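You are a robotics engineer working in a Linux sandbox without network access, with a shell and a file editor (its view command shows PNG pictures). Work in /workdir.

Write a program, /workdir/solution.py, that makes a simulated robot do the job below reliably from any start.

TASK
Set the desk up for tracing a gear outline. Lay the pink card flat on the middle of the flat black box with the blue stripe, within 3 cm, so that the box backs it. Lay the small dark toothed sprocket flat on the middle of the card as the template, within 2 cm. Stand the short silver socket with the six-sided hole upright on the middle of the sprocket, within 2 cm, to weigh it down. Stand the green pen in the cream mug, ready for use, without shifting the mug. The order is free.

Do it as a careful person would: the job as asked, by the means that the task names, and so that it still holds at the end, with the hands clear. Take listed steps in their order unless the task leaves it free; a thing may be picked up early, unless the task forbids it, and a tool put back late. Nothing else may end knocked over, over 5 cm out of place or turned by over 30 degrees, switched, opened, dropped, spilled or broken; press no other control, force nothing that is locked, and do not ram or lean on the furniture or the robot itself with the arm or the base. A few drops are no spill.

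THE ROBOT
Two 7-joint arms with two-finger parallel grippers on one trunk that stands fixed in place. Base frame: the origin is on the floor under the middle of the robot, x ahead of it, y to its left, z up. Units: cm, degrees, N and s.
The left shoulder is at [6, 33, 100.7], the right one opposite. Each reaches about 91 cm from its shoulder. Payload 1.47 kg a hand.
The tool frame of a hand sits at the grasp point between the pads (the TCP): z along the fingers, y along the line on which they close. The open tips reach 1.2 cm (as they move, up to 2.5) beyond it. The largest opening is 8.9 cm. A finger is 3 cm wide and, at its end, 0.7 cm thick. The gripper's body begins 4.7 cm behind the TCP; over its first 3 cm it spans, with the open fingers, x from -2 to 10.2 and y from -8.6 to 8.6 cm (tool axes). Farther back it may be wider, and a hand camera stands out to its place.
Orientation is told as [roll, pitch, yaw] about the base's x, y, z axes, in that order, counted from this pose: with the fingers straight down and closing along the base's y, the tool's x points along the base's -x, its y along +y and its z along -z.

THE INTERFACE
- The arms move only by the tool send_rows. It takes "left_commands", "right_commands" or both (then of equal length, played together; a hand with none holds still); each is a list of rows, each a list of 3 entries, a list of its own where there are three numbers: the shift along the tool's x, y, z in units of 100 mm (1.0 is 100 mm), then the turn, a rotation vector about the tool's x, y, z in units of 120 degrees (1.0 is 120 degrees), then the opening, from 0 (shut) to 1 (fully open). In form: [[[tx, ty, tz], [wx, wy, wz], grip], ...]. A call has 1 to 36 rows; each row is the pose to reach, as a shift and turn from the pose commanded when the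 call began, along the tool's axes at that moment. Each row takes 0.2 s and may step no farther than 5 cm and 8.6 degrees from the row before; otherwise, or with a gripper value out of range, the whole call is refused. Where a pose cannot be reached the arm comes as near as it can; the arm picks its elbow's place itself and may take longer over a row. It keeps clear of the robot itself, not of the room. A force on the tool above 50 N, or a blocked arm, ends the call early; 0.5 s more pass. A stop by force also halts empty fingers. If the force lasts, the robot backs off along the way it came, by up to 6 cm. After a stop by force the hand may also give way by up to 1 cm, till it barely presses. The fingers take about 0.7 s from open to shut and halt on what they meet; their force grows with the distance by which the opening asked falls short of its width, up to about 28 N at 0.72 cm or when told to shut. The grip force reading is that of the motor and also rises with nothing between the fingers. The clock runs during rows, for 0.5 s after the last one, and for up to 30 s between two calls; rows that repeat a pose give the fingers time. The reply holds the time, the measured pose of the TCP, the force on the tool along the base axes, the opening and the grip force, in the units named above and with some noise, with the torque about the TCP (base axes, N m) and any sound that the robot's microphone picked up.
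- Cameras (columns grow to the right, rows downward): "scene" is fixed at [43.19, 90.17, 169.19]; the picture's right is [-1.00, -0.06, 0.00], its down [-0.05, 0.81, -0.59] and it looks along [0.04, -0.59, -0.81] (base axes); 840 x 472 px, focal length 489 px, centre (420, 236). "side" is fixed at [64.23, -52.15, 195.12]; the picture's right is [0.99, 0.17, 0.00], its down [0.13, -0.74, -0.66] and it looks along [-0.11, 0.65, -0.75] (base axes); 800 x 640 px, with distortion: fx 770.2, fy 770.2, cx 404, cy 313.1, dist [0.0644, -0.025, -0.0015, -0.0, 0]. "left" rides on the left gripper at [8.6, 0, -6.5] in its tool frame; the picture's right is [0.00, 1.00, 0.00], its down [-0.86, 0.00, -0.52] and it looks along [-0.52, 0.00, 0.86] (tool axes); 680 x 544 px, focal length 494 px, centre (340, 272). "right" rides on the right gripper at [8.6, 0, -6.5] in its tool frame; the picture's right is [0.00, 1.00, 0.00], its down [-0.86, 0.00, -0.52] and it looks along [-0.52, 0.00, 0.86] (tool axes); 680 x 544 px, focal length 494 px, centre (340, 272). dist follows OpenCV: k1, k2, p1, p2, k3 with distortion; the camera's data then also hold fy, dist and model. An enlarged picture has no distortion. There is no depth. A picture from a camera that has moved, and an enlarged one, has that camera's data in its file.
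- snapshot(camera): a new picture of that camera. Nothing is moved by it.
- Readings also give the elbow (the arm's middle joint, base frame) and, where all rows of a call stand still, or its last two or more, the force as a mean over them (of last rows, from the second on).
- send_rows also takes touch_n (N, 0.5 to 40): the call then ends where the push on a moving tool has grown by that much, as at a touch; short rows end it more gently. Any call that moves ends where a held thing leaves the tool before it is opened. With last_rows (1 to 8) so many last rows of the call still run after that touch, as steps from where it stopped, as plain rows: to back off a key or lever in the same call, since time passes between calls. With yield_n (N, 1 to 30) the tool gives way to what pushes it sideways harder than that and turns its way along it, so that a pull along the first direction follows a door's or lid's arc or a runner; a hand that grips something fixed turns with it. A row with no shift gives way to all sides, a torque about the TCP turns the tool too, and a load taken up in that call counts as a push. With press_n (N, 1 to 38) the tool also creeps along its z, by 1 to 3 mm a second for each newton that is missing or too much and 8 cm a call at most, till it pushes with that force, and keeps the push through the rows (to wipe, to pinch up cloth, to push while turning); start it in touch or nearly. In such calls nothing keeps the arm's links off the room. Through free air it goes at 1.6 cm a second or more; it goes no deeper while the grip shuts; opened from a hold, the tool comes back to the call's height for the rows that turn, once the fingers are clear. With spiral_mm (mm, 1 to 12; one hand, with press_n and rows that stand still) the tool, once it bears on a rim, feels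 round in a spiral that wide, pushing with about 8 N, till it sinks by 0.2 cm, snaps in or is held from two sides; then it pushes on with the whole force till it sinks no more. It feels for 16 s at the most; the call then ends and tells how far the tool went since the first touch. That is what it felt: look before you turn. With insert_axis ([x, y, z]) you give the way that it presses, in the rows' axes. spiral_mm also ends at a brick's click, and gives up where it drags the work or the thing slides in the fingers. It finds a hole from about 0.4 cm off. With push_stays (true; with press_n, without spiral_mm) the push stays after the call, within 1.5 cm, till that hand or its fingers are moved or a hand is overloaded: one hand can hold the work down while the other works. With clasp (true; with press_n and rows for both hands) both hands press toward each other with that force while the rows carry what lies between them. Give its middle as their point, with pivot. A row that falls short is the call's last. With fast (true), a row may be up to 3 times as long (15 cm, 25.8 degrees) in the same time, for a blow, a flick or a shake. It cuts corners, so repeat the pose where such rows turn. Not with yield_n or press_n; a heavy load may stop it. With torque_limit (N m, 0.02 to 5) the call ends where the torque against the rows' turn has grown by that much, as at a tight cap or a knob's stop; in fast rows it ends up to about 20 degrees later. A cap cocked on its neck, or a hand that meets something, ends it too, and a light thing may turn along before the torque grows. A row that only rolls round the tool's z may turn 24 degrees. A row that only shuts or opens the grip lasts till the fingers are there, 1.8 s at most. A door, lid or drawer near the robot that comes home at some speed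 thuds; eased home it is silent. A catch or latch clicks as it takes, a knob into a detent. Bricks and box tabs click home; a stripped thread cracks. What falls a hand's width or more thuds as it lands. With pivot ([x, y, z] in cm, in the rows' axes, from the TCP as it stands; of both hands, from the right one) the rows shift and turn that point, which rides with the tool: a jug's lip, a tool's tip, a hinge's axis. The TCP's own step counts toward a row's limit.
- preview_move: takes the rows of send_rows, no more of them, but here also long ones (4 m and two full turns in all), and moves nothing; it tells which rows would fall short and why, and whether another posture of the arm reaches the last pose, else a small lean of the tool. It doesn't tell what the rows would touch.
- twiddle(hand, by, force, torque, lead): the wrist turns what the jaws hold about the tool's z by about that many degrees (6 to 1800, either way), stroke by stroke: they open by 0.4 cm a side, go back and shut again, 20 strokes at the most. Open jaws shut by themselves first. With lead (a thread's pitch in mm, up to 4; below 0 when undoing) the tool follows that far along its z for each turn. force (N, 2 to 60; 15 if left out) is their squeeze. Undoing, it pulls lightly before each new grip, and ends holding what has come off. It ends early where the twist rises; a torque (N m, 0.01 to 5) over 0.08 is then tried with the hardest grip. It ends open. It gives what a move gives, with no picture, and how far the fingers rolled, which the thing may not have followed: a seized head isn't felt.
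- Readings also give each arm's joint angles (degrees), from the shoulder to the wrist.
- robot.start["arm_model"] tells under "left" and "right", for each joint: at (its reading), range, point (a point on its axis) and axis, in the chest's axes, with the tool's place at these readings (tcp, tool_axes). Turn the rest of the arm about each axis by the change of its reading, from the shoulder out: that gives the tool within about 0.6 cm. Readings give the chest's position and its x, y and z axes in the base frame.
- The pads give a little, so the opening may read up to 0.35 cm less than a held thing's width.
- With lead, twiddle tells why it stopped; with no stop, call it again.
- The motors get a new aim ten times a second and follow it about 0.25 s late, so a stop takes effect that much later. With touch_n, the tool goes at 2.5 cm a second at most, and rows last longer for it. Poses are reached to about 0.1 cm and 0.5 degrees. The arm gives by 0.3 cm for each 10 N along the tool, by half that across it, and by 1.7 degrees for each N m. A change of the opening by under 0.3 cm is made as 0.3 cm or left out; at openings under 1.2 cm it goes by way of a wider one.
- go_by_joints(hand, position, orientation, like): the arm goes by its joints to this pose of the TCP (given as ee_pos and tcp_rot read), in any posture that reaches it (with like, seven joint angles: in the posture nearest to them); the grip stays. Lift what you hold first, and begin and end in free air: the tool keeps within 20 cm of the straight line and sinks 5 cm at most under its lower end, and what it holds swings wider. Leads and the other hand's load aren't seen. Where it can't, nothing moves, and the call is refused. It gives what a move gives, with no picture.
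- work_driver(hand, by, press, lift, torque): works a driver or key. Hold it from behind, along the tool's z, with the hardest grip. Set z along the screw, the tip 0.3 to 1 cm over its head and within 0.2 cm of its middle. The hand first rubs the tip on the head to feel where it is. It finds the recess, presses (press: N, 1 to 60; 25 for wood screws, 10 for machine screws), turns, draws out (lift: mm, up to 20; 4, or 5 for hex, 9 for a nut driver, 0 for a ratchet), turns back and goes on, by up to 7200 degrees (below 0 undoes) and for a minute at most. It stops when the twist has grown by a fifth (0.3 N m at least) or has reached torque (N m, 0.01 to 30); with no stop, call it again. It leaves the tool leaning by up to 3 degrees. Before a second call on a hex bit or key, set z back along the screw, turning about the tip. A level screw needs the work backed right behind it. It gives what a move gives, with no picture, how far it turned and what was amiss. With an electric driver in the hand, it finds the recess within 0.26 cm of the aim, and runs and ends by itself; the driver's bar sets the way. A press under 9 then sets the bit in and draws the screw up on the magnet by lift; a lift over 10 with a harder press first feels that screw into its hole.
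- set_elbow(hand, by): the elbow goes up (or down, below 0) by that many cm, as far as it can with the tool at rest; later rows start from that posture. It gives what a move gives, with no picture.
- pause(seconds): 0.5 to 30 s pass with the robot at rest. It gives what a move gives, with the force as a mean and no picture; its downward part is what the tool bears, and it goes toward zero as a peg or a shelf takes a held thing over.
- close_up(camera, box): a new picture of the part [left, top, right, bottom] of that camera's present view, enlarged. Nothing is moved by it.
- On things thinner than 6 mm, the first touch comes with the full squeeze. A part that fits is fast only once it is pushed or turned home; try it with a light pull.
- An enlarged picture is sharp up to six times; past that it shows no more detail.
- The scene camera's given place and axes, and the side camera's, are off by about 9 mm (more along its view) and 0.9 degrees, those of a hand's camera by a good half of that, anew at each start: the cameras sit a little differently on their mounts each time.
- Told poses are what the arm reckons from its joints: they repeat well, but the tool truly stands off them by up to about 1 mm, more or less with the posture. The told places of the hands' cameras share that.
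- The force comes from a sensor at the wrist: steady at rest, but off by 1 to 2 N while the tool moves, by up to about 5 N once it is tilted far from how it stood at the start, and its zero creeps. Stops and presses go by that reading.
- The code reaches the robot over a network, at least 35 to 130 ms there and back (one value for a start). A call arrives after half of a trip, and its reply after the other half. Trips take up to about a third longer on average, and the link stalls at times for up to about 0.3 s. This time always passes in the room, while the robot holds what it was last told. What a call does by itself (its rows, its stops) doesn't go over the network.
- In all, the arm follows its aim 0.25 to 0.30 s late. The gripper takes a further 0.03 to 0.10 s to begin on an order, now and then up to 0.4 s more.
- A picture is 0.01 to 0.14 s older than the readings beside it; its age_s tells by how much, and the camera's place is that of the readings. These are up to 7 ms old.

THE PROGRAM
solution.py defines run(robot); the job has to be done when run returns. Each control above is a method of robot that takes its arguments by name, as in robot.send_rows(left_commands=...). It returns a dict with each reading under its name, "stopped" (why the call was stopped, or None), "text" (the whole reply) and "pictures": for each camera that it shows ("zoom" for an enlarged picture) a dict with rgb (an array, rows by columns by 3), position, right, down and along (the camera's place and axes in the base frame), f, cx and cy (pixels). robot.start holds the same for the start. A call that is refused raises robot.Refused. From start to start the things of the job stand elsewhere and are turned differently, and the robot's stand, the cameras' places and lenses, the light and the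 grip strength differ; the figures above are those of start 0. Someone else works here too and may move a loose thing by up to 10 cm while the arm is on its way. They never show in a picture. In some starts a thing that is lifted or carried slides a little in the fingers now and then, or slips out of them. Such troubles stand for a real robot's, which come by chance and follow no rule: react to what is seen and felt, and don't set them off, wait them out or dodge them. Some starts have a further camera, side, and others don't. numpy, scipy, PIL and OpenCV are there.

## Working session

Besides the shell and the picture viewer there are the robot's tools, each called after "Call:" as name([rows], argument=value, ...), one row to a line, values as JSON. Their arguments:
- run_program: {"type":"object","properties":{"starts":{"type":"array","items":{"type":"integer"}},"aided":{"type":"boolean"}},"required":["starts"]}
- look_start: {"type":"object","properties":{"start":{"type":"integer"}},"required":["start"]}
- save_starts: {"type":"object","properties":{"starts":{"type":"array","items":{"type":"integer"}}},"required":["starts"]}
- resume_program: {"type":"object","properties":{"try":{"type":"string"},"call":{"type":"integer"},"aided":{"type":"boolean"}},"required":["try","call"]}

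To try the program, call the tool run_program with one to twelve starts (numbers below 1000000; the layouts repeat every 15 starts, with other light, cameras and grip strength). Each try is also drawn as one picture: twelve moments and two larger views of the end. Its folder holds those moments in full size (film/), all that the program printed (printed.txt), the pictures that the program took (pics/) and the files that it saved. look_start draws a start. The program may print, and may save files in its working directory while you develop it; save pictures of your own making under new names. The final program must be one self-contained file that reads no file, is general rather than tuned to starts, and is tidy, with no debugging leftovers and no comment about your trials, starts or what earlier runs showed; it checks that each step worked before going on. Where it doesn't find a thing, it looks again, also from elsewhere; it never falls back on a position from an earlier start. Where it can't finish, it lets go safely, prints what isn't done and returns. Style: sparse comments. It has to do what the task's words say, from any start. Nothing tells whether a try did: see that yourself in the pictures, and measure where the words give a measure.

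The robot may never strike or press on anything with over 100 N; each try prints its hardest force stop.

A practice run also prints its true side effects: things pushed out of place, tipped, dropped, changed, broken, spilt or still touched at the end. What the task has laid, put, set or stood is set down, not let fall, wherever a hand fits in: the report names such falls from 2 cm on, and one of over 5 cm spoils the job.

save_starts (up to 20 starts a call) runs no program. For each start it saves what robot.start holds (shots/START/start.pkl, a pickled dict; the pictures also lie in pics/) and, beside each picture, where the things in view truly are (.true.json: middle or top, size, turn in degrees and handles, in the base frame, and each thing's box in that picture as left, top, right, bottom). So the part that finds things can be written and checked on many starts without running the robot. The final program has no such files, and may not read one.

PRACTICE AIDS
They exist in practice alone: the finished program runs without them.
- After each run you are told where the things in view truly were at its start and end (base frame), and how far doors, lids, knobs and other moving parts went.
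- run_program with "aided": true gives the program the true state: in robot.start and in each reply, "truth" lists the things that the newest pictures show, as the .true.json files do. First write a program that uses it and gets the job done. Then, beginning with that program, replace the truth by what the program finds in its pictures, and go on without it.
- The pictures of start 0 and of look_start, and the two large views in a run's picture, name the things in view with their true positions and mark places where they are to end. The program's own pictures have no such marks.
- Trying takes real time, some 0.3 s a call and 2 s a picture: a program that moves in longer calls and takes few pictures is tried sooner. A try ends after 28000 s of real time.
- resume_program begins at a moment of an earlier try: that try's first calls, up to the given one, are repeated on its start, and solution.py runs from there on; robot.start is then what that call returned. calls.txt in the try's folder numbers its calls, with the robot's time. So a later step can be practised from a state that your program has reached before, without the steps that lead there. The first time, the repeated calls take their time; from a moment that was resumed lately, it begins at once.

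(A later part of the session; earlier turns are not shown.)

```bash
cd /workdir && wc -l src/*.py && cat src/00_head.py src/10_model.py
```

```text
  149 src/00_head.py
  160 src/10_model.py
  295 src/20_arm.py
  174 src/30_camera.py
  240 src/40_find.py
  148 src/50_look.py
  192 src/60_work.py
  172 src/70_flat.py
  138 src/80_job.py
 1668 total
"""Set a desk up for tracing a gear: card on box, sprocket on card, socket on sprocket, pen in mug.

Lengths are in cm and angles in degrees, in the robot's base frame unless said otherwise.
"""
import heapq
import itertools
from collections import Counter
from dataclasses import dataclass, replace

import cv2
import numpy as np
from scipy import ndimage, optimize
from scipy.spatial import cKDTree
from scipy.spatial.transform import Rotation

X, Y, Z = np.eye(3)
FINGERS_DOWN = np.diag([-1.0, 1.0, -1.0])
FULL_OPENING = 8.87
CAMERA_MOUNT = np.array([8.6, 0.0, -6.5])
CAMERA_SLANT = 31.0

# Length (along the thing's yaw), width and height. The pen's yaw points at its tip.
SIZES = {
    "box": (30.0, 14.0, 4.0),
    "card": (12.7, 7.6, 0.2),
    "sprocket": (7.3, 7.3, 0.6),
    "socket": (4.2, 4.2, 3.6),
    "pen": (14.2, 1.0, 1.0),
    "mug": (7.8, 7.8, 9.5),
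}
ROUND = ("sprocket", "socket", "mug")


class Setback(Exception):
    """A step did not work; it may be tried again."""


# ---------------------------------------------------------------- geometry

def turn(axis, degrees):
    return Rotation.from_rotvec(np.radians(degrees) * np.asarray(axis, float)).as_matrix()


def aim(heading, lean=0.0, roll=0.0):
    """Tool axes: fingers down, leaning towards the heading, the camera on the far side from it."""
    return turn(Z, heading) @ turn(Y, -lean) @ FINGERS_DOWN @ turn(Z, roll)


def along(degrees):
    angle = np.radians(degrees)
    return np.stack([np.cos(angle), np.sin(angle), np.zeros_like(angle)], -1)


def bearing(vector):
    return float(np.degrees(np.arctan2(vector[1], vector[0])))


def wrap(degrees, period=360.0):
    return (degrees + period / 2) % period - period / 2


def norm(vectors):
    return np.linalg.norm(vectors, axis=-1)


def apart(a, b):
    return float(norm(a[:2] - b[:2]))


def angle_between(axes, other):
    return float(np.degrees(Rotation.from_matrix(axes.T @ other).magnitude()))


def backed(pose, distance):
    return pose[0] - pose[1][:, 2] * distance, pose[1]


def raised(pose, height):
    return pose[0] + Z * height, pose[1]


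def between(start, end, stride, swing):
    """Poses from just after start up to end, at most stride cm and swing degrees apart."""
    (p, axes), (q, end_axes) = start, end
    spin = Rotation.from_matrix(axes.T @ end_axes).as_rotvec(degrees=True)
    count = max(1, int(np.ceil(max(norm(q - p) / stride, norm(spin) / swing))))
    return [(p + (q - p) * t, axes @ turn(spin, t)) for t in np.arange(1, count + 1) / count]


def box_distance(offsets, half):
    beyond = np.abs(offsets) - half
    return norm(np.maximum(beyond, 0)) + np.minimum(beyond.max(-1), 0)


@dataclass
class Thing:
    name: str
    foot: np.ndarray
    yaw: float = 0.0
    score: float = 1.0

    @property
    def size(self):
        return np.array(SIZES[self.name])

    @property
    def top(self):
        return self.foot + Z * self.size[2]

    @property
    def middle(self):
        return self.foot + Z * self.size[2] / 2

    def place(self, local):
        return self.foot + np.asarray(local, float) @ turn(Z, self.yaw).T

    def local(self, points):
        return (points - self.foot) @ turn(Z, self.yaw)

    def outline(self, grow=0.0, count=32):
        half = self.size[:2] / 2 + grow
        ring = along(np.arange(count) * 360.0 / count)
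        if self.name not in ROUND:
            ring /= np.abs(ring).max(1, keepdims=True)
        return self.place(ring * [*half, 0.0])

    def covers(self, points, grow=0.0):
        level = points * [1, 1, 0] + Z * self.middle[2]
        return self.distance(level) <= grow if grow >= 0 else \
            box_distance(self.local(points)[..., :2], self.size[:2] / 2) <= grow

    def distance(self, points):
        offsets, half = self.local(points) - Z * self.size[2] / 2, self.size / 2
        if self.name not in ROUND:
            return box_distance(offsets, half)
        return box_distance(np.stack([norm(offsets[..., :2]), offsets[..., 2]], -1), half[1:])

    def spheres(self):
        """Rows of x, y, z and radius that roughly fill the thing."""
        length, width, height = self.size
        if self.name == "socket":
            return np.array([[*self.middle, 2.3]])
        if self.name == "pen":
            points = self.place(np.outer(np.linspace(-0.47, 0.47, 7), X * length))
        else:
            points = self.outline(-height / 2, 16)
        return np.column_stack([points + Z * height / 2, np.full(len(points), height / 2)])


# ---------------------------------------------------------------- the robot's shape and kinematics

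def tip_reach(opening):
    return float(np.interp(opening, [0, 1.8, 3.6, 5.3, 7.1, 8.9], [2.55, 2.58, 2.5, 2.3, 1.9, 1.27]))


def finger_spheres(opening):
    reach, pad = tip_reach(opening), opening / 2
    return np.array([[x, side * (pad + out), reach - back, radius]
                     for side in (1, -1) for x in (-1.05, 0, 1.05)
                     for out, back, radius in ((0.35, 0.45, 0.45), (0.7, 1.9, 0.65))])


def hand_spheres(opening):
    reach, pad = tip_reach(opening), opening / 2
    elbow_y, elbow_z = (np.interp(opening, [0, 2.7, 8.9], v) for v in ([4.4, 5.5, 7.7], [-4.4, -4.8, -6.8]))
    paired = [[0, pad + 0.9, reach - 3.9, 1.3], [0, (pad + elbow_y) / 2 + 0.4, (reach + elbow_z) / 2 - 2.2, 1.0],
              [0, elbow_y, elbow_z, 1.0], [0, 2.6, -7.0, 3.0], [0, 1.8, -12.0, 3.8]]
    single = [[-4.2, 0, -9.4, 2.0], [-4.2, 0, -11.2, 2.0], [9.5, 0, -8.2, 2.2], [6.0, 0, -11.0, 1.3],
              [0, 0, -17.0, 4.6], [0, 0, -21.5, 4.3], [0, 0, -26.0, 4.3]]
    return np.vstack([paired, np.array(paired) * [1, -1, 1, 1], single])


def carried(spheres, tcp, axes):
    """Spheres given in the tool frame, placed for each of several tool poses."""
    centres = tcp[:, None] + np.einsum("nij,sj->nsi", axes, spheres[:, :3])
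    return np.concatenate([centres, np.broadcast_to(spheres[:, 3:], (*centres.shape[:2], 1))], -1)


def held_spheres(thing, pose):
    spheres = thing.spheres()
    return np.column_stack([(spheres[:, :3] - pose[0]) @ pose[1], spheres[:, 3]])


def sphere_gap(a, b):
    return (norm(a[..., :, None, :3] - b[..., None, :, :3]) - a[..., :, None, 3] - b[..., None, :, 3]).min((-1, -2))


def trunk_distance(points):
    """Distance to the plate that carries the arms and to the mast on it."""
    plate = box_distance(points - [2.0, 0.0, 37.0], np.array([15.5, 47.0, 37.0]))
    return np.minimum(plate, norm(points[..., :2] - [-10.0, 0.0]) - 3.0)


class Chain:
    def __init__(self, start, side):
        model = start["arm_model"][side]
        origin, chest = np.array(start["chest position"]), np.array(start["chest axes"])
        self.zero = np.array(model["at"])
        self.points = origin + np.array(model["point"]) @ chest
        self.axes = np.array(model["axis"]) @ chest
        self.axes /= norm(self.axes)[:, None]
        self.tcp = origin + np.array(model["tcp"]) @ chest
        self.tool = Rotation.from_matrix((np.array(model["tool_axes"]) @ chest).T).as_matrix()
        self.low, self.high = np.array(model["range"]).T + [[4.0], [-4.0]]
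        # Neither stretched straight nor folded on itself.
        self.low[3], self.high[3], self.high[5] = 34.0, 166.0, 150.0
        self.shoulder = self.points[0]
        self.column = np.array([[*self.shoulder - Z * drop, radius]
                                for drop, radius in ((0, 9.5), (8, 7.0), (15, 6.0), (22, 6.5))])

    def forward(self, joints):
        joints = np.atleast_2d(joints)
        spin, shift = np.tile(np.eye(3), (len(joints), 1, 1)), np.zeros((len(joints), 3))
        points, axes = np.empty((2, len(joints), 7, 3))
        for i, angle in enumerate(np.radians(joints - self.zero).T[:, :, None, None]):
            points[:, i], axes[:, i] = spin @ self.points[i] + shift, spin @ self.axes[i]
            cross = np.cross(np.eye(3), self.axes[i])
            spin = spin @ (np.eye(3) + np.sin(angle) * cross + (1 - np.cos(angle)) * (cross @ cross))
            shift = points[:, i] - spin @ self.points[i]
        return spin @ self.tcp + shift, spin @ self.tool, points, axes

    def solve(self, joints, tcp, tool, rounds=8):
        """Least-motion postures near the given ones that reach the poses, and which of them do."""
        joints, miss = np.array(joints, float), np.zeros(len(joints))
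        live = np.arange(len(joints))
        for _ in range(rounds):
            at, facing, points, axes = self.forward(joints[live])
            twist = Rotation.from_matrix(tool[live] @ facing.transpose(0, 2, 1), ).as_rotvec()
            error = np.hstack([tcp[live] - at, 20 * twist])
            miss[live] = norm(error)
            slopes = np.concatenate([np.cross(axes, at[:, None] - points), 20 * axes], -1)
            stiff = slopes.transpose(0, 2, 1) @ slopes + np.eye(6) * (0.5 + miss[live, None, None])
            step = np.degrees(slopes @ np.linalg.solve(stiff, error[..., None]))[..., 0]
            joints[live] += step * np.minimum(1, 25 / (np.abs(step).max(1, keepdims=True) + 1e-9))
            joints[:, 1::2] = np.clip(joints[:, 1::2], self.low[1::2], self.high[1::2])
            live = live[miss[live] > 0.03]
            if not len(live):
                break
        return joints, miss < 0.06

    def seeds(self, tcp, tool):
        """Elbow-up postures from which to search for each pose: (poses, seeds, 7)."""
        wrist = tcp - 24 * tool[:, :, 2] - self.shoulder
        swing = np.degrees(np.arctan2(wrist[:, 1], wrist[:, 0])) * self.axes[0, 2]
        far = norm(wrist[:, :2])
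        seeds = []
        for swivel, roll in itertools.product((-35, 0, 35), (-80, 0, 80)):
            seed = np.zeros((len(tcp), 7))
            seed[:, 0] = swing - swivel * self.axes[0, 2]
            seed[:, 1] = np.interp(far, [15, 70], [-15, 60]) + abs(swivel) / 2
            seed[:, 2:6] = swivel, 0, roll, 70
            seed[:, 3] = np.interp(far, [15, 70], [140, 55])
            facing, axes = self.forward(seed)[1::2]
            twist = Rotation.from_matrix(tool @ facing.transpose(0, 2, 1)).as_quat()
            seed[:, 6] = wrap(2 * np.degrees(np.arctan2((twist[:, :3] * axes[:, 6]).sum(1), twist[:, 3])))
            seeds.append(seed)
        return np.stack(seeds, 1)

    def links(self, points, axes, tcp, tool):
        """Spheres on the upper arm (4), forearm (4) and wrist (4)."""
        shoulder, upper, elbow, wrist = (points[:, i] for i in (0, 2, 3, 4))
        back = axes[:, 4] * np.sign(((elbow - wrist) * axes[:, 4]).sum(1, keepdims=True))
        centres = [shoulder + (upper - shoulder) * t for t in (0.35, 0.65, 0.95)] + [elbow]
        centres += [wrist + back * d for d in (31, 23, 16, 9)]
        centres += [wrist + axes[:, 5] * 4, wrist - axes[:, 5] * 4, wrist, (wrist + tcp - 24.7 * tool[:, :, 2]) / 2]
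        radii = np.array([8.0, 6.5, 6.0, 9.0, 7.0, 5.5, 5.5, 6.5, 4.3, 4.3, 4.5, 4.5])
        centres = np.stack(centres, 1)
        return np.concatenate([centres, np.broadcast_to(radii[:, None], (*centres.shape[:2], 1))], -1)


class Room:
    """What the arms must keep off. Until it is surveyed, all the space over a desk counts as taken."""

    def __init__(self):
        self.level, self.front, self.back, self.ends = 104.0, 22.0, 80.0, (-75.0, 68.0)
        self.heights = self.clutter = None
        self.things = {}
        self.pen_in_mug = False

    def distance(self, points, skip=()):
        x, y, z = np.moveaxis(points, -1, 0)
        gaps = [self.back - x, y - self.ends[0], self.ends[1] - y]
        # Cupboards and shelves hang on the wall above the desk.
        for depth, height in ((13.0, 121.0), (28.0, 147.0)):
            gaps.append(self._corner(self.back - depth - x, height - z))
        if "desk" not in skip:
            gaps.append(self._corner(self.front - x, z - self.level))
        if self.clutter is None:
            gaps.append(self._corner(52.0 - x, z - 116.0))
        else:
            gaps.append(self.clutter.query(points, distance_upper_bound=16.0)[0] - 0.5)
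        for name, thing in self.things.items():
            if name not in skip:
                gaps.append(thing.distance(points))
        if "mug" in self.things and "mug" not in skip:
            mug = self.things["mug"]
            gaps.append(norm(points - mug.place([5.2, 0, 5.5])) - 3.0)
            if self.pen_in_mug:
                gaps.append(norm(points - mug.top) - 7.5)
        return np.min(gaps, 0)

    @staticmethod
    def _corner(a, b):
        return np.hypot(np.maximum(a, 0), np.maximum(b, 0)) + np.minimum(np.maximum(a, b), 0)

    def gap(self, spheres, skip=()):
        return (self.distance(spheres[..., :3], skip) - spheres[..., 3]).min(-1)
```

```bash
cd /workdir && cat src/20_arm.py
```

```text
# ---------------------------------------------------------------- moving

JOINT_WEIGHTS = np.array([1.0, 1.0, 0.8, 0.8, 0.6, 0.6, 0.3])
WAYS_OUT = np.array([[0, 0, 4], [0, 0, 9], [0, 0, 18], [6, 0, 11], [14, 0, 14], [22, 0, 20]], float)


@dataclass
class Approach:
    """Tool poses from free air to where the work is done."""
    poses: list
    opening: float
    touches: tuple = ()
    load: np.ndarray = None
    cost: float = 0.0
    joints: np.ndarray = None


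def shortest_path(nodes, passable):
    """The nodes that lead from the first to the second over passable edges, or None."""
    lengths = norm((nodes[:, None] - nodes) * JOINT_WEIGHTS) + 15
    queue, parent = [(0.0, 0.0, 0, 0)], {}
    for _ in range(900):
        while queue and queue[0][2] in parent:
            heapq.heappop(queue)
        if not queue:
            break
        _, so_far, node, before = heapq.heappop(queue)
        if node and not passable(nodes[before], nodes[node]):
            continue
        parent[node] = before
        if node == 1:
            path = [1]
            while parent[path[0]]:
                path.insert(0, parent[path[0]])
            return list(nodes[path])
        for following in set(range(len(nodes))) - set(parent):
            total = so_far + lengths[node, following]
            heapq.heappush(queue, (total + 1.5 * lengths[following, 1] * (following != 1), total, following, node))
    return None


class Arm:
    def __init__(self, robot, side, readings, room):
        self.robot, self.side, self.readings, self.room = robot, side, readings, room
        self.chain = Chain(robot.start, side)
        self.sign = 1 if side == "left" else -1
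        self.other = None
        self.grip = min(1.0, self.opening / FULL_OPENING)
        self.commanded = self.pose
        self.held = self.load = None
        self.held_width = 0.0
        self.shunned = []
        self.random = np.random.default_rng(0)

    @property
    def pose(self):
        facing = Rotation.from_euler("xyz", self.readings[f"{self.side}_tcp_rot"], degrees=True)
        return np.array(self.readings[f"{self.side}_ee_pos"]), facing.as_matrix() @ FINGERS_DOWN

    @property
    def joints(self):
        return np.array(self.readings[f"{self.side}_joint angles"])

    @property
    def opening(self):
        return self.readings[f"{self.side}_opening"]

    @property
    def resting(self):
        return np.array([30.0 * self.sign * self.chain.axes[0, 2], -40, 0, 100, 0, 105, 0])

    @property
    def parked(self):
        return np.abs(self.joints - self.resting).max() < 8

    def spheres(self, joints=None):
        tcp, tool, points, axes = self.chain.forward(self.joints if joints is None else joints)
        hand = np.vstack([hand_spheres(FULL_OPENING), finger_spheres(self.opening)])
        return np.vstack([self.chain.column, self.chain.links(points, axes, tcp, tool)[0],
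                          carried(hand, tcp, tool)[0]])

    def hand_gap(self, tcp, tool, opening, touches=(), load=None):
        tips = finger_spheres(opening) if load is None else np.vstack([finger_spheres(opening), load])
        return np.minimum(self.room.gap(carried(hand_spheres(opening), tcp, tool), touches[:1]),
                          self.room.gap(carried(tips, tcp, tool), touches) + 0.5)

    def gap(self, joints, opening, touches=(), load=None, other=None, allowance=0.0):
        """Clearance of whole postures from the room and, with an allowance added, from the robot itself."""
        tcp, tool, points, axes = self.chain.forward(joints)
        links = self.chain.links(points, axes, tcp, tool)
        hand = carried(np.vstack([hand_spheres(opening), [0, 0, 0, opening / 2 + 2]]), tcp, tool)
        whole = np.concatenate([links, hand], 1)
        own = np.min([(trunk_distance(whole[..., :3]) - whole[..., 3]).min(1),
                      sphere_gap(whole[:, 5:], self.chain.column),
                      sphere_gap(hand, links[:, :6]) + 1.0,
                      sphere_gap(whole, self.other.spheres(other)) - 1.0], 0)
        return np.min([self.hand_gap(tcp, tool, opening, touches, load), self.room.gap(links), own + allowance], 0)

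    def travel_gap(self, joints):
        return self.gap(joints, self.opening, load=self.load, allowance=2.0)

    def rank(self, approaches, near=None):
        """The approaches that this arm can follow, each with its best posture, cheapest first."""
        near = self.joints if near is None else near
        usable = []
        for one in approaches:
            tcp, tool = (np.array(part) for part in zip(*one.poses))
            reachable = norm(tcp - 24.7 * tool[:, :, 2] - self.chain.shoulder).max() < 72.5
            if reachable and self.hand_gap(tcp, tool, one.opening, one.touches, one.load).min() > 0.4:
                usable.append(one)
        if not usable:
            return []
        tcp, tool = (np.array([[pose[i] for pose in one.poses] for one in usable]) for i in (0, 1))
        seeds = self.chain.seeds(tcp[:, -1], tool[:, -1])
        seeds = np.concatenate([seeds, np.tile(near, (len(usable), 1, 1))], 1)
        owner = np.repeat(np.arange(len(usable)), seeds.shape[1])
        joints, good = self.chain.solve(seeds.reshape(-1, 7), tcp[owner, -1], tool[owner, -1], 30)
        joints, track = wrap(joints), []
        for k in reversed(range(tcp.shape[1])):
            moved, reached = self.chain.solve(joints, tcp[owner, k], tool[owner, k], 10)
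            good &= reached & (np.abs(moved - joints).max(1) < 50)
            joints = moved
            track.append(joints)
        track = np.stack(track, 1)
        margin = np.minimum(track - self.chain.low, self.chain.high - track).min(1)
        good &= margin.min(1) > 0.5
        ranked = []
        for index in np.unique(owner[good]):
            one, rows = usable[index], np.flatnonzero(good & (owner == index))
            gap = self.gap(track[rows].reshape(-1, 7), one.opening, one.touches, one.load, self.other.resting)
            gap = gap.reshape(len(rows), -1).min(1)
            elbow = self.chain.forward(joints[rows])[2][:, 3, 2] - self.chain.shoulder[2]
            cost = (one.cost + 12 * np.exp(-gap / 1.3) + 4 * np.exp(-margin[rows] / 8).sum(1)
                    + np.maximum(0, 16 - elbow) / 6 + norm((joints[rows] - near) * JOINT_WEIGHTS) / 60)
            cost += np.abs(np.diff(track[rows], axis=1) * JOINT_WEIGHTS).max(2).sum(1) / 60
            for failed in self.shunned:
                cost += 8 * (norm((joints[rows] - failed) * JOINT_WEIGHTS) < 30)
            cost[gap < 0.4] = np.inf
            if np.isfinite(cost.min()):
                ranked.append(replace(one, cost=float(cost.min()), joints=joints[rows[cost.argmin()]]))
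        return sorted(ranked, key=lambda one: one.cost)

    def route(self, goal):
        """Postures joined by clear straight lines in joint space, found on a lazily checked roadmap."""
        ends = np.array([self.joints, goal])
        end_gaps = self.travel_gap(ends)
        end_tcps, end_tools = self.chain.forward(ends)[:2]

        def clear(joints):
            from_ends = norm((joints[:, None] - ends) * JOINT_WEIGHTS)
            needed = np.minimum(3.0, (end_gaps - 0.4 + from_ends / 12).min(1))
            fine = self.travel_gap(joints) >= needed
            if self.load is not None:
                fine &= self.chain.forward(joints)[0][:, 0] > min(self.room.front + 4, end_tcps[:, 0].min() - 0.5)
            return fine

        def passable(a, b):
            line = np.linspace(a, b, 2 + int(norm((b - a) * JOINT_WEIGHTS) / 1.5))
            return clear(line[::-6]).all() and clear(line).all()

        if passable(*ends):
            return [goal]
        which = np.repeat([0, 1], len(WAYS_OUT))
        lifted = self.chain.solve(ends[which], end_tcps[which] + np.tile(WAYS_OUT, (2, 1)), end_tools[which], 20)[0]
        for spread in (0.0, 12.0, 25.0, 45.0):
            count = 240 if spread else 0
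            a, b = (self.random.choice(half, count) for half in np.split(lifted, 2))
            nodes = a + (b - a) * self.random.random((count, 1))
            nodes += self.random.normal(0, spread, nodes.shape) * self.random.random((count, 1))
            nodes = np.clip(np.vstack([lifted, nodes]), self.chain.low, self.chain.high)
            path = shortest_path(np.vstack([ends, nodes[clear(nodes)][:120]]), passable)
            if path:
                return path
        raise Setback(f"no clear way for the {self.side} arm")

    def travel(self, goal):
        if np.abs(goal - self.joints).max() > 0.5:
            for waypoint in self.route(goal):
                self._hop(waypoint)

    def park(self):
        if not self.parked:
            self.travel(self.resting)

    def go(self, approach):
        self.other.park()
        self.shunned.append(approach.joints)
        self.travel(approach.joints)
        self.shunned.pop()

    def _hop(self, goal):
        """Go by the joints, in steps that are the shorter the less room there is to stray."""
        start = self.joints
        line = np.linspace(start, goal, 9)
        way, tools = self.chain.forward(line)[:2]
        gap = self.travel_gap(line).min()
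        size = np.abs((goal - start) * JOINT_WEIGHTS).max()
        sag = min(way[0, 2], way[-1, 2]) - way[:, 2].min()
        bulge = norm(way - np.linspace(way[0], way[-1], 9)).max()
        if size < np.clip(10 * gap, 14, 60) and sag < 2.5 and bulge < np.clip(gap - 1.5, 0.7, 9):
            facing = Rotation.from_matrix(tools[-1] @ FINGERS_DOWN).as_euler("xyz", degrees=True)
            try:
                reply = self.robot.go_by_joints(hand=self.side, position=way[-1].tolist(),
                                                orientation=facing.tolist(), like=goal.tolist())
            except self.robot.Refused as refusal:
                if size < 8:
                    raise Setback(f"the {self.side} arm refused a move: {refusal}")
            else:
                stopped = self._heed(reply, (way[-1], tools[-1]))
                if stopped:
                    raise Setback(f"the {self.side} arm was stopped: {stopped}")
                return
        self._hop((start + goal) / 2)
        self._hop(goal)

    def withdraw(self):
        """Leave a tight place by a straight move, upwards or backwards, whichever has more room."""
        pose = self.pose
        if self.travel_gap(self.joints[None])[0] > 3:
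            return

        def room_towards(end):
            tcp, tool = (np.array(part) for part in zip(*between(pose, end, 1.0, 5.0)))
            return np.minimum(self.hand_gap(tcp, tool, self.opening, load=self.load), 2.0).mean()

        stopped = self.play(self.rows([max(backed(pose, 7.0), raised(pose, 7.0), key=room_towards)], 1.5))
        if stopped:
            raise Setback(f"the {self.side} arm was stopped: {stopped}")

    def _heed(self, reply, target):
        self.readings.update(reply)
        tcp, tool = self.pose
        arrived = norm(tcp - target[0]) < 0.25 and angle_between(tool, target[1]) < 1.0
        self.commanded = target if arrived and not reply["stopped"] else (tcp, tool)
        slipped = self.opening < max(0.55 * self.held_width, self.held_width - 0.8)
        if self.held_width and (slipped or "left the tool" in (reply["stopped"] or "")):
            self.held_width = 0.0
            raise Setback(f"the {self.held[0].name} slipped")
        return reply["stopped"]

    def play(self, rows, **options):
        """Play rows of (position, axes, grip); returns why they were stopped, if they were."""
        for first in range(0, len(rows), 36):
            batch = rows[first:first + 36]
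            origin, frame = self.commanded
            commands = [[(frame.T @ (tcp - origin) / 10).tolist(),
                         (Rotation.from_matrix(frame.T @ tool).as_rotvec(degrees=True) / 120).tolist(),
                         float(grip)] for tcp, tool, grip in batch]
            try:
                reply = self.robot.send_rows(**{f"{self.side}_commands": commands}, **options)
            except self.robot.Refused as refusal:
                raise Setback(f"the {self.side} arm refused a move: {refusal}")
            self.grip = batch[-1][2]
            stopped = self._heed(reply, batch[-1][:2])
            if stopped:
                return stopped
        return None

    def rows(self, poses, stride=3.0, swing=6.0, opening=None):
        steps = [step for a, b in zip([self.commanded, *poses], poses) for step in between(a, b, stride, swing)]
        last = self.grip if opening is None else min(1.0, opening / FULL_OPENING)
        return [(*step, grip) for step, grip in zip(steps, np.linspace(self.grip, last, len(steps) + 1)[1:])]

    def move(self, *poses, stride=3.0, opening=None):
        stopped = self.play(self.rows(poses, stride, opening=opening))
        if stopped:
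            raise Setback(f"the {self.side} arm was stopped: {stopped}")
        if norm(self.pose[0] - poses[-1][0]) > 0.7:
            raise Setback(f"the {self.side} arm fell short")

    def feel(self, pose, force=2.5, stride=0.4):
        """Go slowly towards the pose; returns whether something was touched on the way."""
        stopped = self.play(self.rows([pose], stride, 2.0), touch_n=force)
        if stopped and "force" not in stopped:
            raise Setback(f"the {self.side} arm was stopped: {stopped}")
        return bool(stopped)

    def set_opening(self, opening):
        grip = min(1.0, opening / FULL_OPENING)
        if abs(grip - self.grip) > 0.01:
            self.play([(*self.commanded, grip)])

    def shut(self):
        self.play([(*self.commanded, 0.0)])
        self.play([(*self.commanded, 0.0)] * 2)

    def take(self, thing, grip):
        self.held, self.load, self.held_width = (thing, grip), held_spheres(thing, grip), self.opening

    def release(self, opening, steps=6):
        self.held, self.load, self.held_width = None, None, 0.0
        grips = np.linspace(self.opening + 0.4, opening, steps) / FULL_OPENING
        self.play([(*self.commanded, min(grip, 1.0)) for grip in grips])
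```

```bash
cd /workdir && cat src/60_work.py src/70_flat.py
```

```text
# ---------------------------------------------------------------- picking and placing

# Width between the pads, opening on the way in, and height of the fingertips above the thing's foot.
GRIPS = {"pen": (1.1, 3.6, 0.06), "sprocket": (7.2, FULL_OPENING, 0.06), "socket": (4.2, 7.1, 0.7)}
LEANS = {"pen": (0, 10, 20), "sprocket": (0, -8, 8, -15, 15, -22), "socket": (0, -10, 10, -20, 20, -30, -40, -50)}
PEN_GRIP = 4.6
HOVER = 10.0


def tips_on(point, heading, lean, opening):
    """The tool pose whose fingertips come down on the point's level, with the point between their lowest parts."""
    tool, side = aim(heading, lean), 1.0 if lean >= 0 else -1.0
    corner = point - side * along(heading) * np.interp(abs(lean), [0, 12, 45], [1.5, 0.6, 0.0])
    return corner - tool @ [1.5 * side, 0, tip_reach(opening)], tool


def moved_with(pose, before, after):
    """The tool pose that keeps its place on a thing that went from before to after."""
    spin = turn(Z, after.yaw - before.yaw)
    return after.foot + spin @ (pose[0] - before.foot), spin @ pose[1]


class Handler(Lookout):
    """Takes things from above and sets them down."""

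    def beneath(self, point):
        return ("desk", *(name for name in STACK if name in self.things and self.things[name].covers(point)))

    def reach(self, arm, approaches):
        """Go to the beginning of the best of the approaches; returns its poses."""
        for approach in arm.rank(approaches):
            arm.go(approach)
            return approach.poses
        raise Setback(f"the {arm.side} arm has no way to set its load down")

    def bring(self, arm, name, approaches_to):
        """Bring the load before the named thing; returns the poses that lead on to it as it now stands."""
        for _ in range(4):
            target = self.find(name)
            poses = self.reach(arm, approaches_to(target))
            seen = self.watch(arm, name, 0.4)
            if seen and apart(seen.foot, target.foot) < 1.5:
                return [(tcp + seen.foot - target.foot, tool) for tcp, tool in poses]
        raise Setback(f"the {name} could not be kept in view")

    def grasps(self, thing, lean):
        width, opening, clearance = GRIPS[thing.name]
        if thing.name == "pen":
            holds = [(thing.place(-PEN_GRIP * X), thing.yaw)]
        elif thing.name == "sprocket":
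            # Two teeth face each other squarely when a tooth or a notch points along the heading.
            holds = [(thing.foot + along(heading) * 0.44 * (-1) ** k * (lean != 0), heading)
                     for k in range(26) for heading in [thing.yaw + k * 180 / 13]]
        else:
            holds = [(thing.foot, heading) for heading in np.arange(0, 360, 15.0)]
        poses = [tips_on(point + Z * clearance, heading, lean, width) for point, heading in holds]
        return [Approach([backed(pose, HOVER), backed(pose, 4.0), pose], opening,
                         (thing.name, *self.beneath(thing.foot)), cost=abs(lean) / 8) for pose in poses]

    def settings(self, thing, grip, foot):
        """Ways to set a thing, held in this pose, down as it stood before."""
        load, touches = held_spheres(thing, grip), (thing.name, *self.beneath(foot))
        poses = [moved_with(grip, thing, replace(thing, foot=foot, yaw=yaw)) for yaw in np.arange(0, 360, 15.0)]
        return [Approach([backed(pose, 14.0), backed(pose, 7.0), raised(pose, 1.0), pose], GRIPS[thing.name][1],
                         touches, load) for pose in poses]

    def insertions(self, pen, grip, mug):
        """Ways to lower the pen, held in this pose, tip first into the mug."""
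        load, tip = held_spheres(pen, grip), pen.place([pen.size[0] / 2, 0, 0.5])

        def pose(tip_at, heading, slant):
            spin = turn(Z, heading + 180) @ turn(Y, 90 - slant) @ turn(Z, -pen.yaw)
            return tip_at + spin @ (grip[0] - tip), spin @ grip[1]

        approaches = []
        for heading, slant in itertools.product(range(0, 360, 15), (0, 12)):
            inside = pose(mug.foot + Z * 0.7, heading, slant)
            # Pitched down on the way, so that the fingers do not hide the mug.
            aside = pose(mug.top + Z * 3.5 - along(heading) * 17.0, heading, 44 - angle_between(grip[1], aim(pen.yaw)))
            approaches.append(Approach([aside, raised(inside, mug.size[2] + 2.0), raised(inside, 5.0), inside],
                                       GRIPS["pen"][1], ("pen", "mug", "desk"), load, (12 - slant) / 12))
        return approaches

    def plan_grasp(self, thing, sequel):
        """The arm and grasp from which one of the sequel's approaches can best follow, or None."""
        plans = []
        for lean in LEANS[thing.name]:
            if plans and min(plan[0] for plan in plans) < abs(lean) / 8 + 9:
                break
            for arm in self.arms:
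                for grasp in arm.rank(self.grasps(thing, lean))[:1]:
                    for after in arm.rank(sequel(grasp.poses[-1]), grasp.joints)[:1]:
                        plans.append((grasp.cost + after.cost, arm, grasp))
        return min(plans, key=lambda plan: plan[0])[1:] if plans else None

    def grasp(self, arm, approach, thing):
        """Take the thing by the planned approach, following it if it lies a little differently."""
        name, (width, opening, clearance) = thing.name, GRIPS[thing.name]
        arm.go(approach)
        arm.set_opening(opening)
        pose = approach.poses[-1]
        for distance in (HOVER, 4.0):
            arm.move(backed(pose, distance))
            seen = self.watch(arm, name)
            if not seen:
                raise Setback(f"the {name} is no longer where it was")
            turned = wrap(seen.yaw - thing.yaw, SEARCH[name][3]) * (name != "socket")
            if apart(seen.foot, thing.foot) > 1.5 or abs(turned) > 15:
                raise Setback(f"the {name} has moved")
            seen = replace(seen, yaw=thing.yaw + turned)
            pose, thing = moved_with(pose, thing, seen), seen
        if name == "socket":
            arm.move(backed(pose, 3.6))
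            if arm.feel(pose, 4.0, 0.5):
                raise Setback("the fingers met something on the way to the socket")
        else:
            # The fingertips advance as they shut: feel the surface, then rise by that much.
            rise = clearance + (tip_reach(width) - tip_reach(opening)) * -pose[1][2, 2]
            arm.move(raised(pose, thing.size[2] + 0.4 - rise), stride=1.5)
            if arm.feel(raised(pose, -rise - 0.6), stride=0.2):
                felt = arm.pose[0][2] + rise - pose[0][2]
                if felt > 0.4:
                    raise Setback(f"the fingers came down on the {name}")
                pose, thing = raised(pose, felt), replace(thing, foot=thing.foot + Z * felt)
            arm.move(pose)
        arm.shut()
        if abs(arm.opening - width + 0.1) > 0.5:
            arm.set_opening(opening)
            raise Setback(f"the fingers did not close on the {name}")
        del self.things[name]
        self.fallen.discard(name)
        arm.take(thing, pose)
        arm.move(raised(pose, 1.0), stride=0.5)
        arm.move(backed(raised(pose, 1.0), 6.0), stride=2.0)

    def set_down(self, arm, poses):
        thing, grip = arm.held
        hover, half_way, above, pose = poses
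        arm.move(half_way, raised(pose, 4.0), stride=2.0)
        if not (arm.feel(above) or arm.feel(raised(pose, -0.8), stride=0.15)):
            raise Setback(f"nothing took the {thing.name}'s weight")
        if arm.pose[0][2] > pose[0][2] + 2.0:
            raise Setback(f"the {thing.name} met something on its way down")
        spin = pose[1] @ grip[1].T
        self.note(replace(thing, foot=pose[0] + spin @ (thing.foot - grip[0]), yaw=thing.yaw + bearing(spin[:, 0])))
        arm.release(GRIPS[thing.name][1])
        arm.move(above, half_way, hover, stride=2.0)
        self.watch(arm, thing.name)

    def set_aside(self, thing):
        """Move a thing to a free place that both hands reach."""
        middle = np.array([self.room.front + 20, 0.0])
        for foot in self.free_spots(middle, (thing.name,), thing.size[0] / 2 + 3.5)[:90:6]:
            plan = apart(foot, thing.foot) > 6 and self.plan_grasp(thing, lambda grip: self.settings(thing, grip, foot))
            if plan:
                self.grasp(*plan, thing)
                return self.set_down(plan[0], self.reach(plan[0], self.settings(*plan[0].held, foot)))
        raise Setback(f"the {thing.name} is out of reach")

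    def stack(self, name, onto):
        below, thing = self.find(onto), self.find(name)
        plan = self.plan_grasp(thing, lambda grip: self.settings(thing, grip, below.top))
        if not plan:
            return self.set_aside(thing)
        arm = plan[0]
        self.grasp(*plan, thing)
        self.set_down(arm, self.bring(arm, onto, lambda below: self.settings(*arm.held, below.top)))

    def stand_pen(self):
        pen, mug = self.find("pen"), self.find("mug")
        plan = self.plan_grasp(pen, lambda grip: self.insertions(pen, grip, mug))
        if not plan:
            return self.set_aside(pen)
        arm = plan[0]
        self.grasp(*plan, pen)
        aside, above, _, inside = self.bring(arm, "mug", lambda mug: self.insertions(*arm.held, mug))
        arm.move(above, stride=2.0)
        if arm.feel(raised(inside, 1.5), 2.5, 0.5):
            raise Setback("the pen met something on its way into the mug")
        arm.feel(raised(inside, -1.2), 1.5, 0.15)
        arm.release(3.0)
        self.room.pen_in_mug = True
        self.last_seen["pen"] = replace(pen, foot=self.things["mug"].foot)
        arm.move(raised(inside, 6.0), stride=1.0)
        arm.move(above, aside)
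        self.check_pen(self.photograph(arm))

    def check_pen(self, picture):
        mug = self.sight(picture, "mug", 0.4)
        self.room.pen_in_mug = bool(mug) and green_within_rim(picture, mug) > 0.3


# ---------------------------------------------------------------- flat things

# How far inside the desk's edge a flat thing's middle stays while the rest overhangs.
LEDGE = 1.1
FLAT_OPENING = 3.6
SLIDING_PRESS = 7.0


class FlatHandler(Handler):
    """Slides a flat thing over the desk's front edge, takes it there by its faces and lays it down."""

    def slide_route(self, thing, goal):
        """Places for the thing's middle on a clear way to the goal, or None."""
        def clear(a, b, margin):
            steps = np.linspace(a, b, 2 + int(apart(a, b)))[:, None] - start + thing.outline() + Z * 0.3
            gaps = self.room.distance(steps, ("desk", thing.name)).min(1)
            return gaps.min() > min(margin, gaps[0 if a is start else -1] - 0.1)

        start = thing.foot
        if clear(start, goal, 1.2):
            return [goal]
        corners = [np.array([x, y, goal[2]]) for x in np.arange(goal[0] + 2, start[0] + 8, 3.0)
                   for y in np.arange(min(goal[1], start[1]) - 18, max(goal[1], start[1]) + 18, 3.0)]
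        corners.sort(key=lambda corner: apart(start, corner) + apart(corner, goal))
        return next(([corner, goal] for corner in corners
                     if apart(start, corner) > 3 and clear(start, corner, 1.2) and clear(corner, goal, 2.2)), None)

    def slides(self, thing, goal, offset):
        """Ways to press on the thing, that far from its middle, and draw it one stage towards the goal."""
        touches, approaches = (thing.name, *self.beneath(thing.foot)), []
        for heading, lean in itertools.product(range(0, 360, 15), (0, -15, -30)):
            share = min(1.0, (13.0 if lean else 24.0) / max(apart(thing.foot, goal), 0.1))
            places = thing.top + offset + np.outer(np.linspace(0, share, 6), goal - thing.foot) * [1, 1, 0]
            poses = [tips_on(place, heading, lean, FLAT_OPENING) for place in places]
            across = 0.0 if thing.name in ROUND else abs(wrap(heading - thing.yaw + 90, 180))
            approaches.append(Approach([backed(poses[0], HOVER), *poses, backed(poses[-1], HOVER)], FLAT_OPENING,
                                       touches, cost=across / 30 + abs(lean) / 4))
        return approaches

    def slide(self, arm, approach, thing):
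        name = thing.name
        arm.go(approach)
        arm.set_opening(FLAT_OPENING)
        seen = self.watch(arm, name)
        if not seen or apart(seen.foot, thing.foot) > 1.0:
            raise Setback(f"the {name} is no longer where it was")
        first, last = moved_with(approach.poses[1], thing, replace(seen, yaw=thing.yaw)), approach.poses[-2]
        arm.move(raised(first, 0.8))
        if not arm.feel(raised(first, -0.6), stride=0.2):
            raise Setback(f"the {name} was not felt")
        rows = [(*arm.commanded, arm.grip)] * 4 + arm.rows([raised(last, arm.commanded[0][2] - last[0][2])], 0.8)
        stopped = arm.play(rows + rows[-1:] * 2, press_n=SLIDING_PRESS)
        self.fallen.discard(name)
        self.note(replace(seen, foot=seen.foot + (arm.pose[0] - first[0]) * [1, 1, 0]))
        lifted = raised(arm.commanded, 1.0)
        arm.play(arm.rows([lifted], 0.5))
        arm.move(backed(lifted, HOVER - 1))
        self.watch(arm, name)
        if stopped:
            raise Setback(f"the {name}'s slide was stopped: {stopped}")

    def edge_pinches(self, thing):
        """Ways to take the thing by its faces where it overhangs the desk's front edge, and lift it in over the desk."""
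        ray = thing.middle - np.outer(np.arange(0, 8, 0.05), X)
        rim = ray[thing.covers(ray)][-1]
        approaches = []
        for heading, roll in itertools.product(range(-60, 61, 10), (90, -90)):
            depth = min(self.room.front - 0.55 - 1.5 * abs(np.sin(np.radians(heading))), rim[0] + 1.8)
            tool = aim(heading, 90, roll)
            pose = np.array([depth, rim[1], rim[2] + 0.1]) - tool[:, 2] * tip_reach(0), tool
            lift = [(pose[0] + X * inward + Z * up, tool) for inward, up in ((0, 3), (2.5, 5), (4, 8))]
            approaches.append(Approach([backed(pose, 6.0), pose, *lift], FLAT_OPENING, (thing.name,),
                                       held_spheres(thing, pose), abs(heading) / 12))
        return approaches

    def layings(self, thing, grip, foot, yaw):
        """Ways to bring the thing, held in this pose, down at the foot with its far edge first."""
        load, touches, approaches = held_spheres(thing, grip), (thing.name, *self.beneath(foot)), []
        for spin, share, pitch in itertools.product(np.arange(0, 360, 15.0), (0.0, 0.5), (26, 32, 38)):
            laid = replace(thing, foot=foot, yaw=yaw + spin)
            tcp, tool = moved_with(grip, thing, laid)
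            heading, inward = bearing(tool[:, 2]), bearing(foot - tcp - tool[:, 2] * tip_reach(0))
            skew = share * wrap(inward - heading)
            downhill = along(heading + skew)
            tilt = np.degrees(np.arcsin(np.sin(np.radians(pitch)) / np.cos(np.radians(skew))))
            rim = laid.outline()
            hinge, tip = rim[(rim @ downhill).argmax()], turn(np.cross(Z, downhill), tilt)
            # The far edge creeps on a little as the thing is let down.
            pose = hinge + tip @ (tcp - hinge) - 0.8 * along(inward), tip @ tool
            steep = turn(np.cross(Z, along(heading)), 50) @ tool
            askew = 0.0 if thing.name in ROUND else abs(np.sin(np.radians(spin)))
            cost = 3 * askew + (tip @ (foot - hinge))[2] + abs(pitch - 32) / 6
            approaches.append(Approach([(foot - 17 * steep[:, 2], steep), raised(pose, 3.5), pose], FLAT_OPENING,
                                       touches, load, cost))
        return approaches

    def lay_down(self, arm, poses):
        """Rest the load's far edge, then let its near edge down on the lower finger and draw that away."""
        thing = arm.held[0]
        hover, above, pose = poses
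        arm.move(above, stride=2.0)
        if not arm.feel(raised(pose, 0.8), 1.5):
            arm.feel(raised(pose, -0.8), 1.5, 0.15)
        if arm.pose[0][2] > pose[0][2] + 2.5:
            raise Setback(f"the {thing.name} met something on its way down")
        tcp, tool = arm.commanded

        def room_below(opening):
            spheres = carried(np.vstack([finger_spheres(opening), hand_spheres(opening)]), tcp[None], tool[None])
            return self.room.gap(spheres, (thing.name,))[0]

        opening = next((wide for wide in np.arange(FULL_OPENING, 2.0, -0.3) if room_below(wide) > 0.3), 2.0)
        arm.release(opening, 12)
        self.last_seen[thing.name] = replace(thing, foot=hover[0] + 17 * hover[1][:, 2])
        low = tcp - Z * np.clip(room_below(opening) - 0.4, 0.0, 2.0)
        back = along(bearing(tool[:, 2])) * 3.5
        arm.move((low, tool), (low - back, tool), stride=0.5)
        arm.move(backed((low - back, tool), 3.0), hover)
        self.watch(arm, thing.name)

    def plan_pinch(self, thing, below):
        plans = []
        for arm in self.arms:
            for pinch in arm.rank(self.edge_pinches(thing))[:2]:
                for laying in arm.rank(self.layings(thing, pinch.poses[1], below.top, below.yaw), pinch.joints)[:1]:
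                    plans.append((pinch.cost + laying.cost, arm, pinch))
        return min(plans, key=lambda plan: plan[0], default=None)

    def slide_to_edge(self, thing, below):
        plans = []
        for aside in (0, 6, -6, 12, -12, 18, -18, 24, -24, 32, -32, 40, -40):
            if plans and min(plan[0] for plan in plans) < abs(aside) / 3 + 24:
                break
            goal = np.array([self.room.front + LEDGE, thing.foot[1] + aside, thing.foot[2]])
            route = self.slide_route(thing, goal)
            pinch = route and self.plan_pinch(replace(thing, foot=goal), below)
            if pinch:
                if apart(thing.foot, goal) > 9:
                    route[-1] = goal + 1.5 * X
                found = self.best(self.slides(thing, route[0], (1.6 if thing.name == "card" else 0.8) * X))
                if found:
                    plans.append((pinch[0] + found[1].cost + abs(aside) / 3 + 3 * len(route), *found))
        if not plans:
            raise Setback(f"there is no way to slide the {thing.name} to the desk's edge")
        self.slide(*min(plans, key=lambda plan: plan[0])[1:], thing)

    def lay(self, name, onto):
        below, thing = self.find(onto), self.find(name)
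        if self.things["box"].covers(thing.foot):
            found = self.best(self.slides(thing, below.top, np.zeros(3)))
            if not found:
                raise Setback(f"the {name} is out of reach")
            return self.slide(*found, thing)
        plan = thing.foot[0] < self.room.front + LEDGE + 0.5 and self.plan_pinch(thing, below)
        if not plan:
            return self.slide_to_edge(thing, below)
        _, arm, pinch = plan
        _, grip, *lift = pinch.poses
        arm.set_opening(FLAT_OPENING)
        arm.go(pinch)
        if arm.feel(grip, 4.0, 0.5):
            raise Setback(f"the fingers met something on the way to the {name}")
        arm.shut()
        del self.things[name]
        if not 0.1 < arm.opening < thing.size[2] + 0.3:
            arm.set_opening(FLAT_OPENING)
            raise Setback(f"the fingers did not close on the {name}")
        arm.take(thing, grip)
        arm.move(*lift, stride=1.5)
        self.lay_down(arm, self.bring(arm, onto, lambda below: self.layings(thing, grip, below.top, below.yaw)))
```

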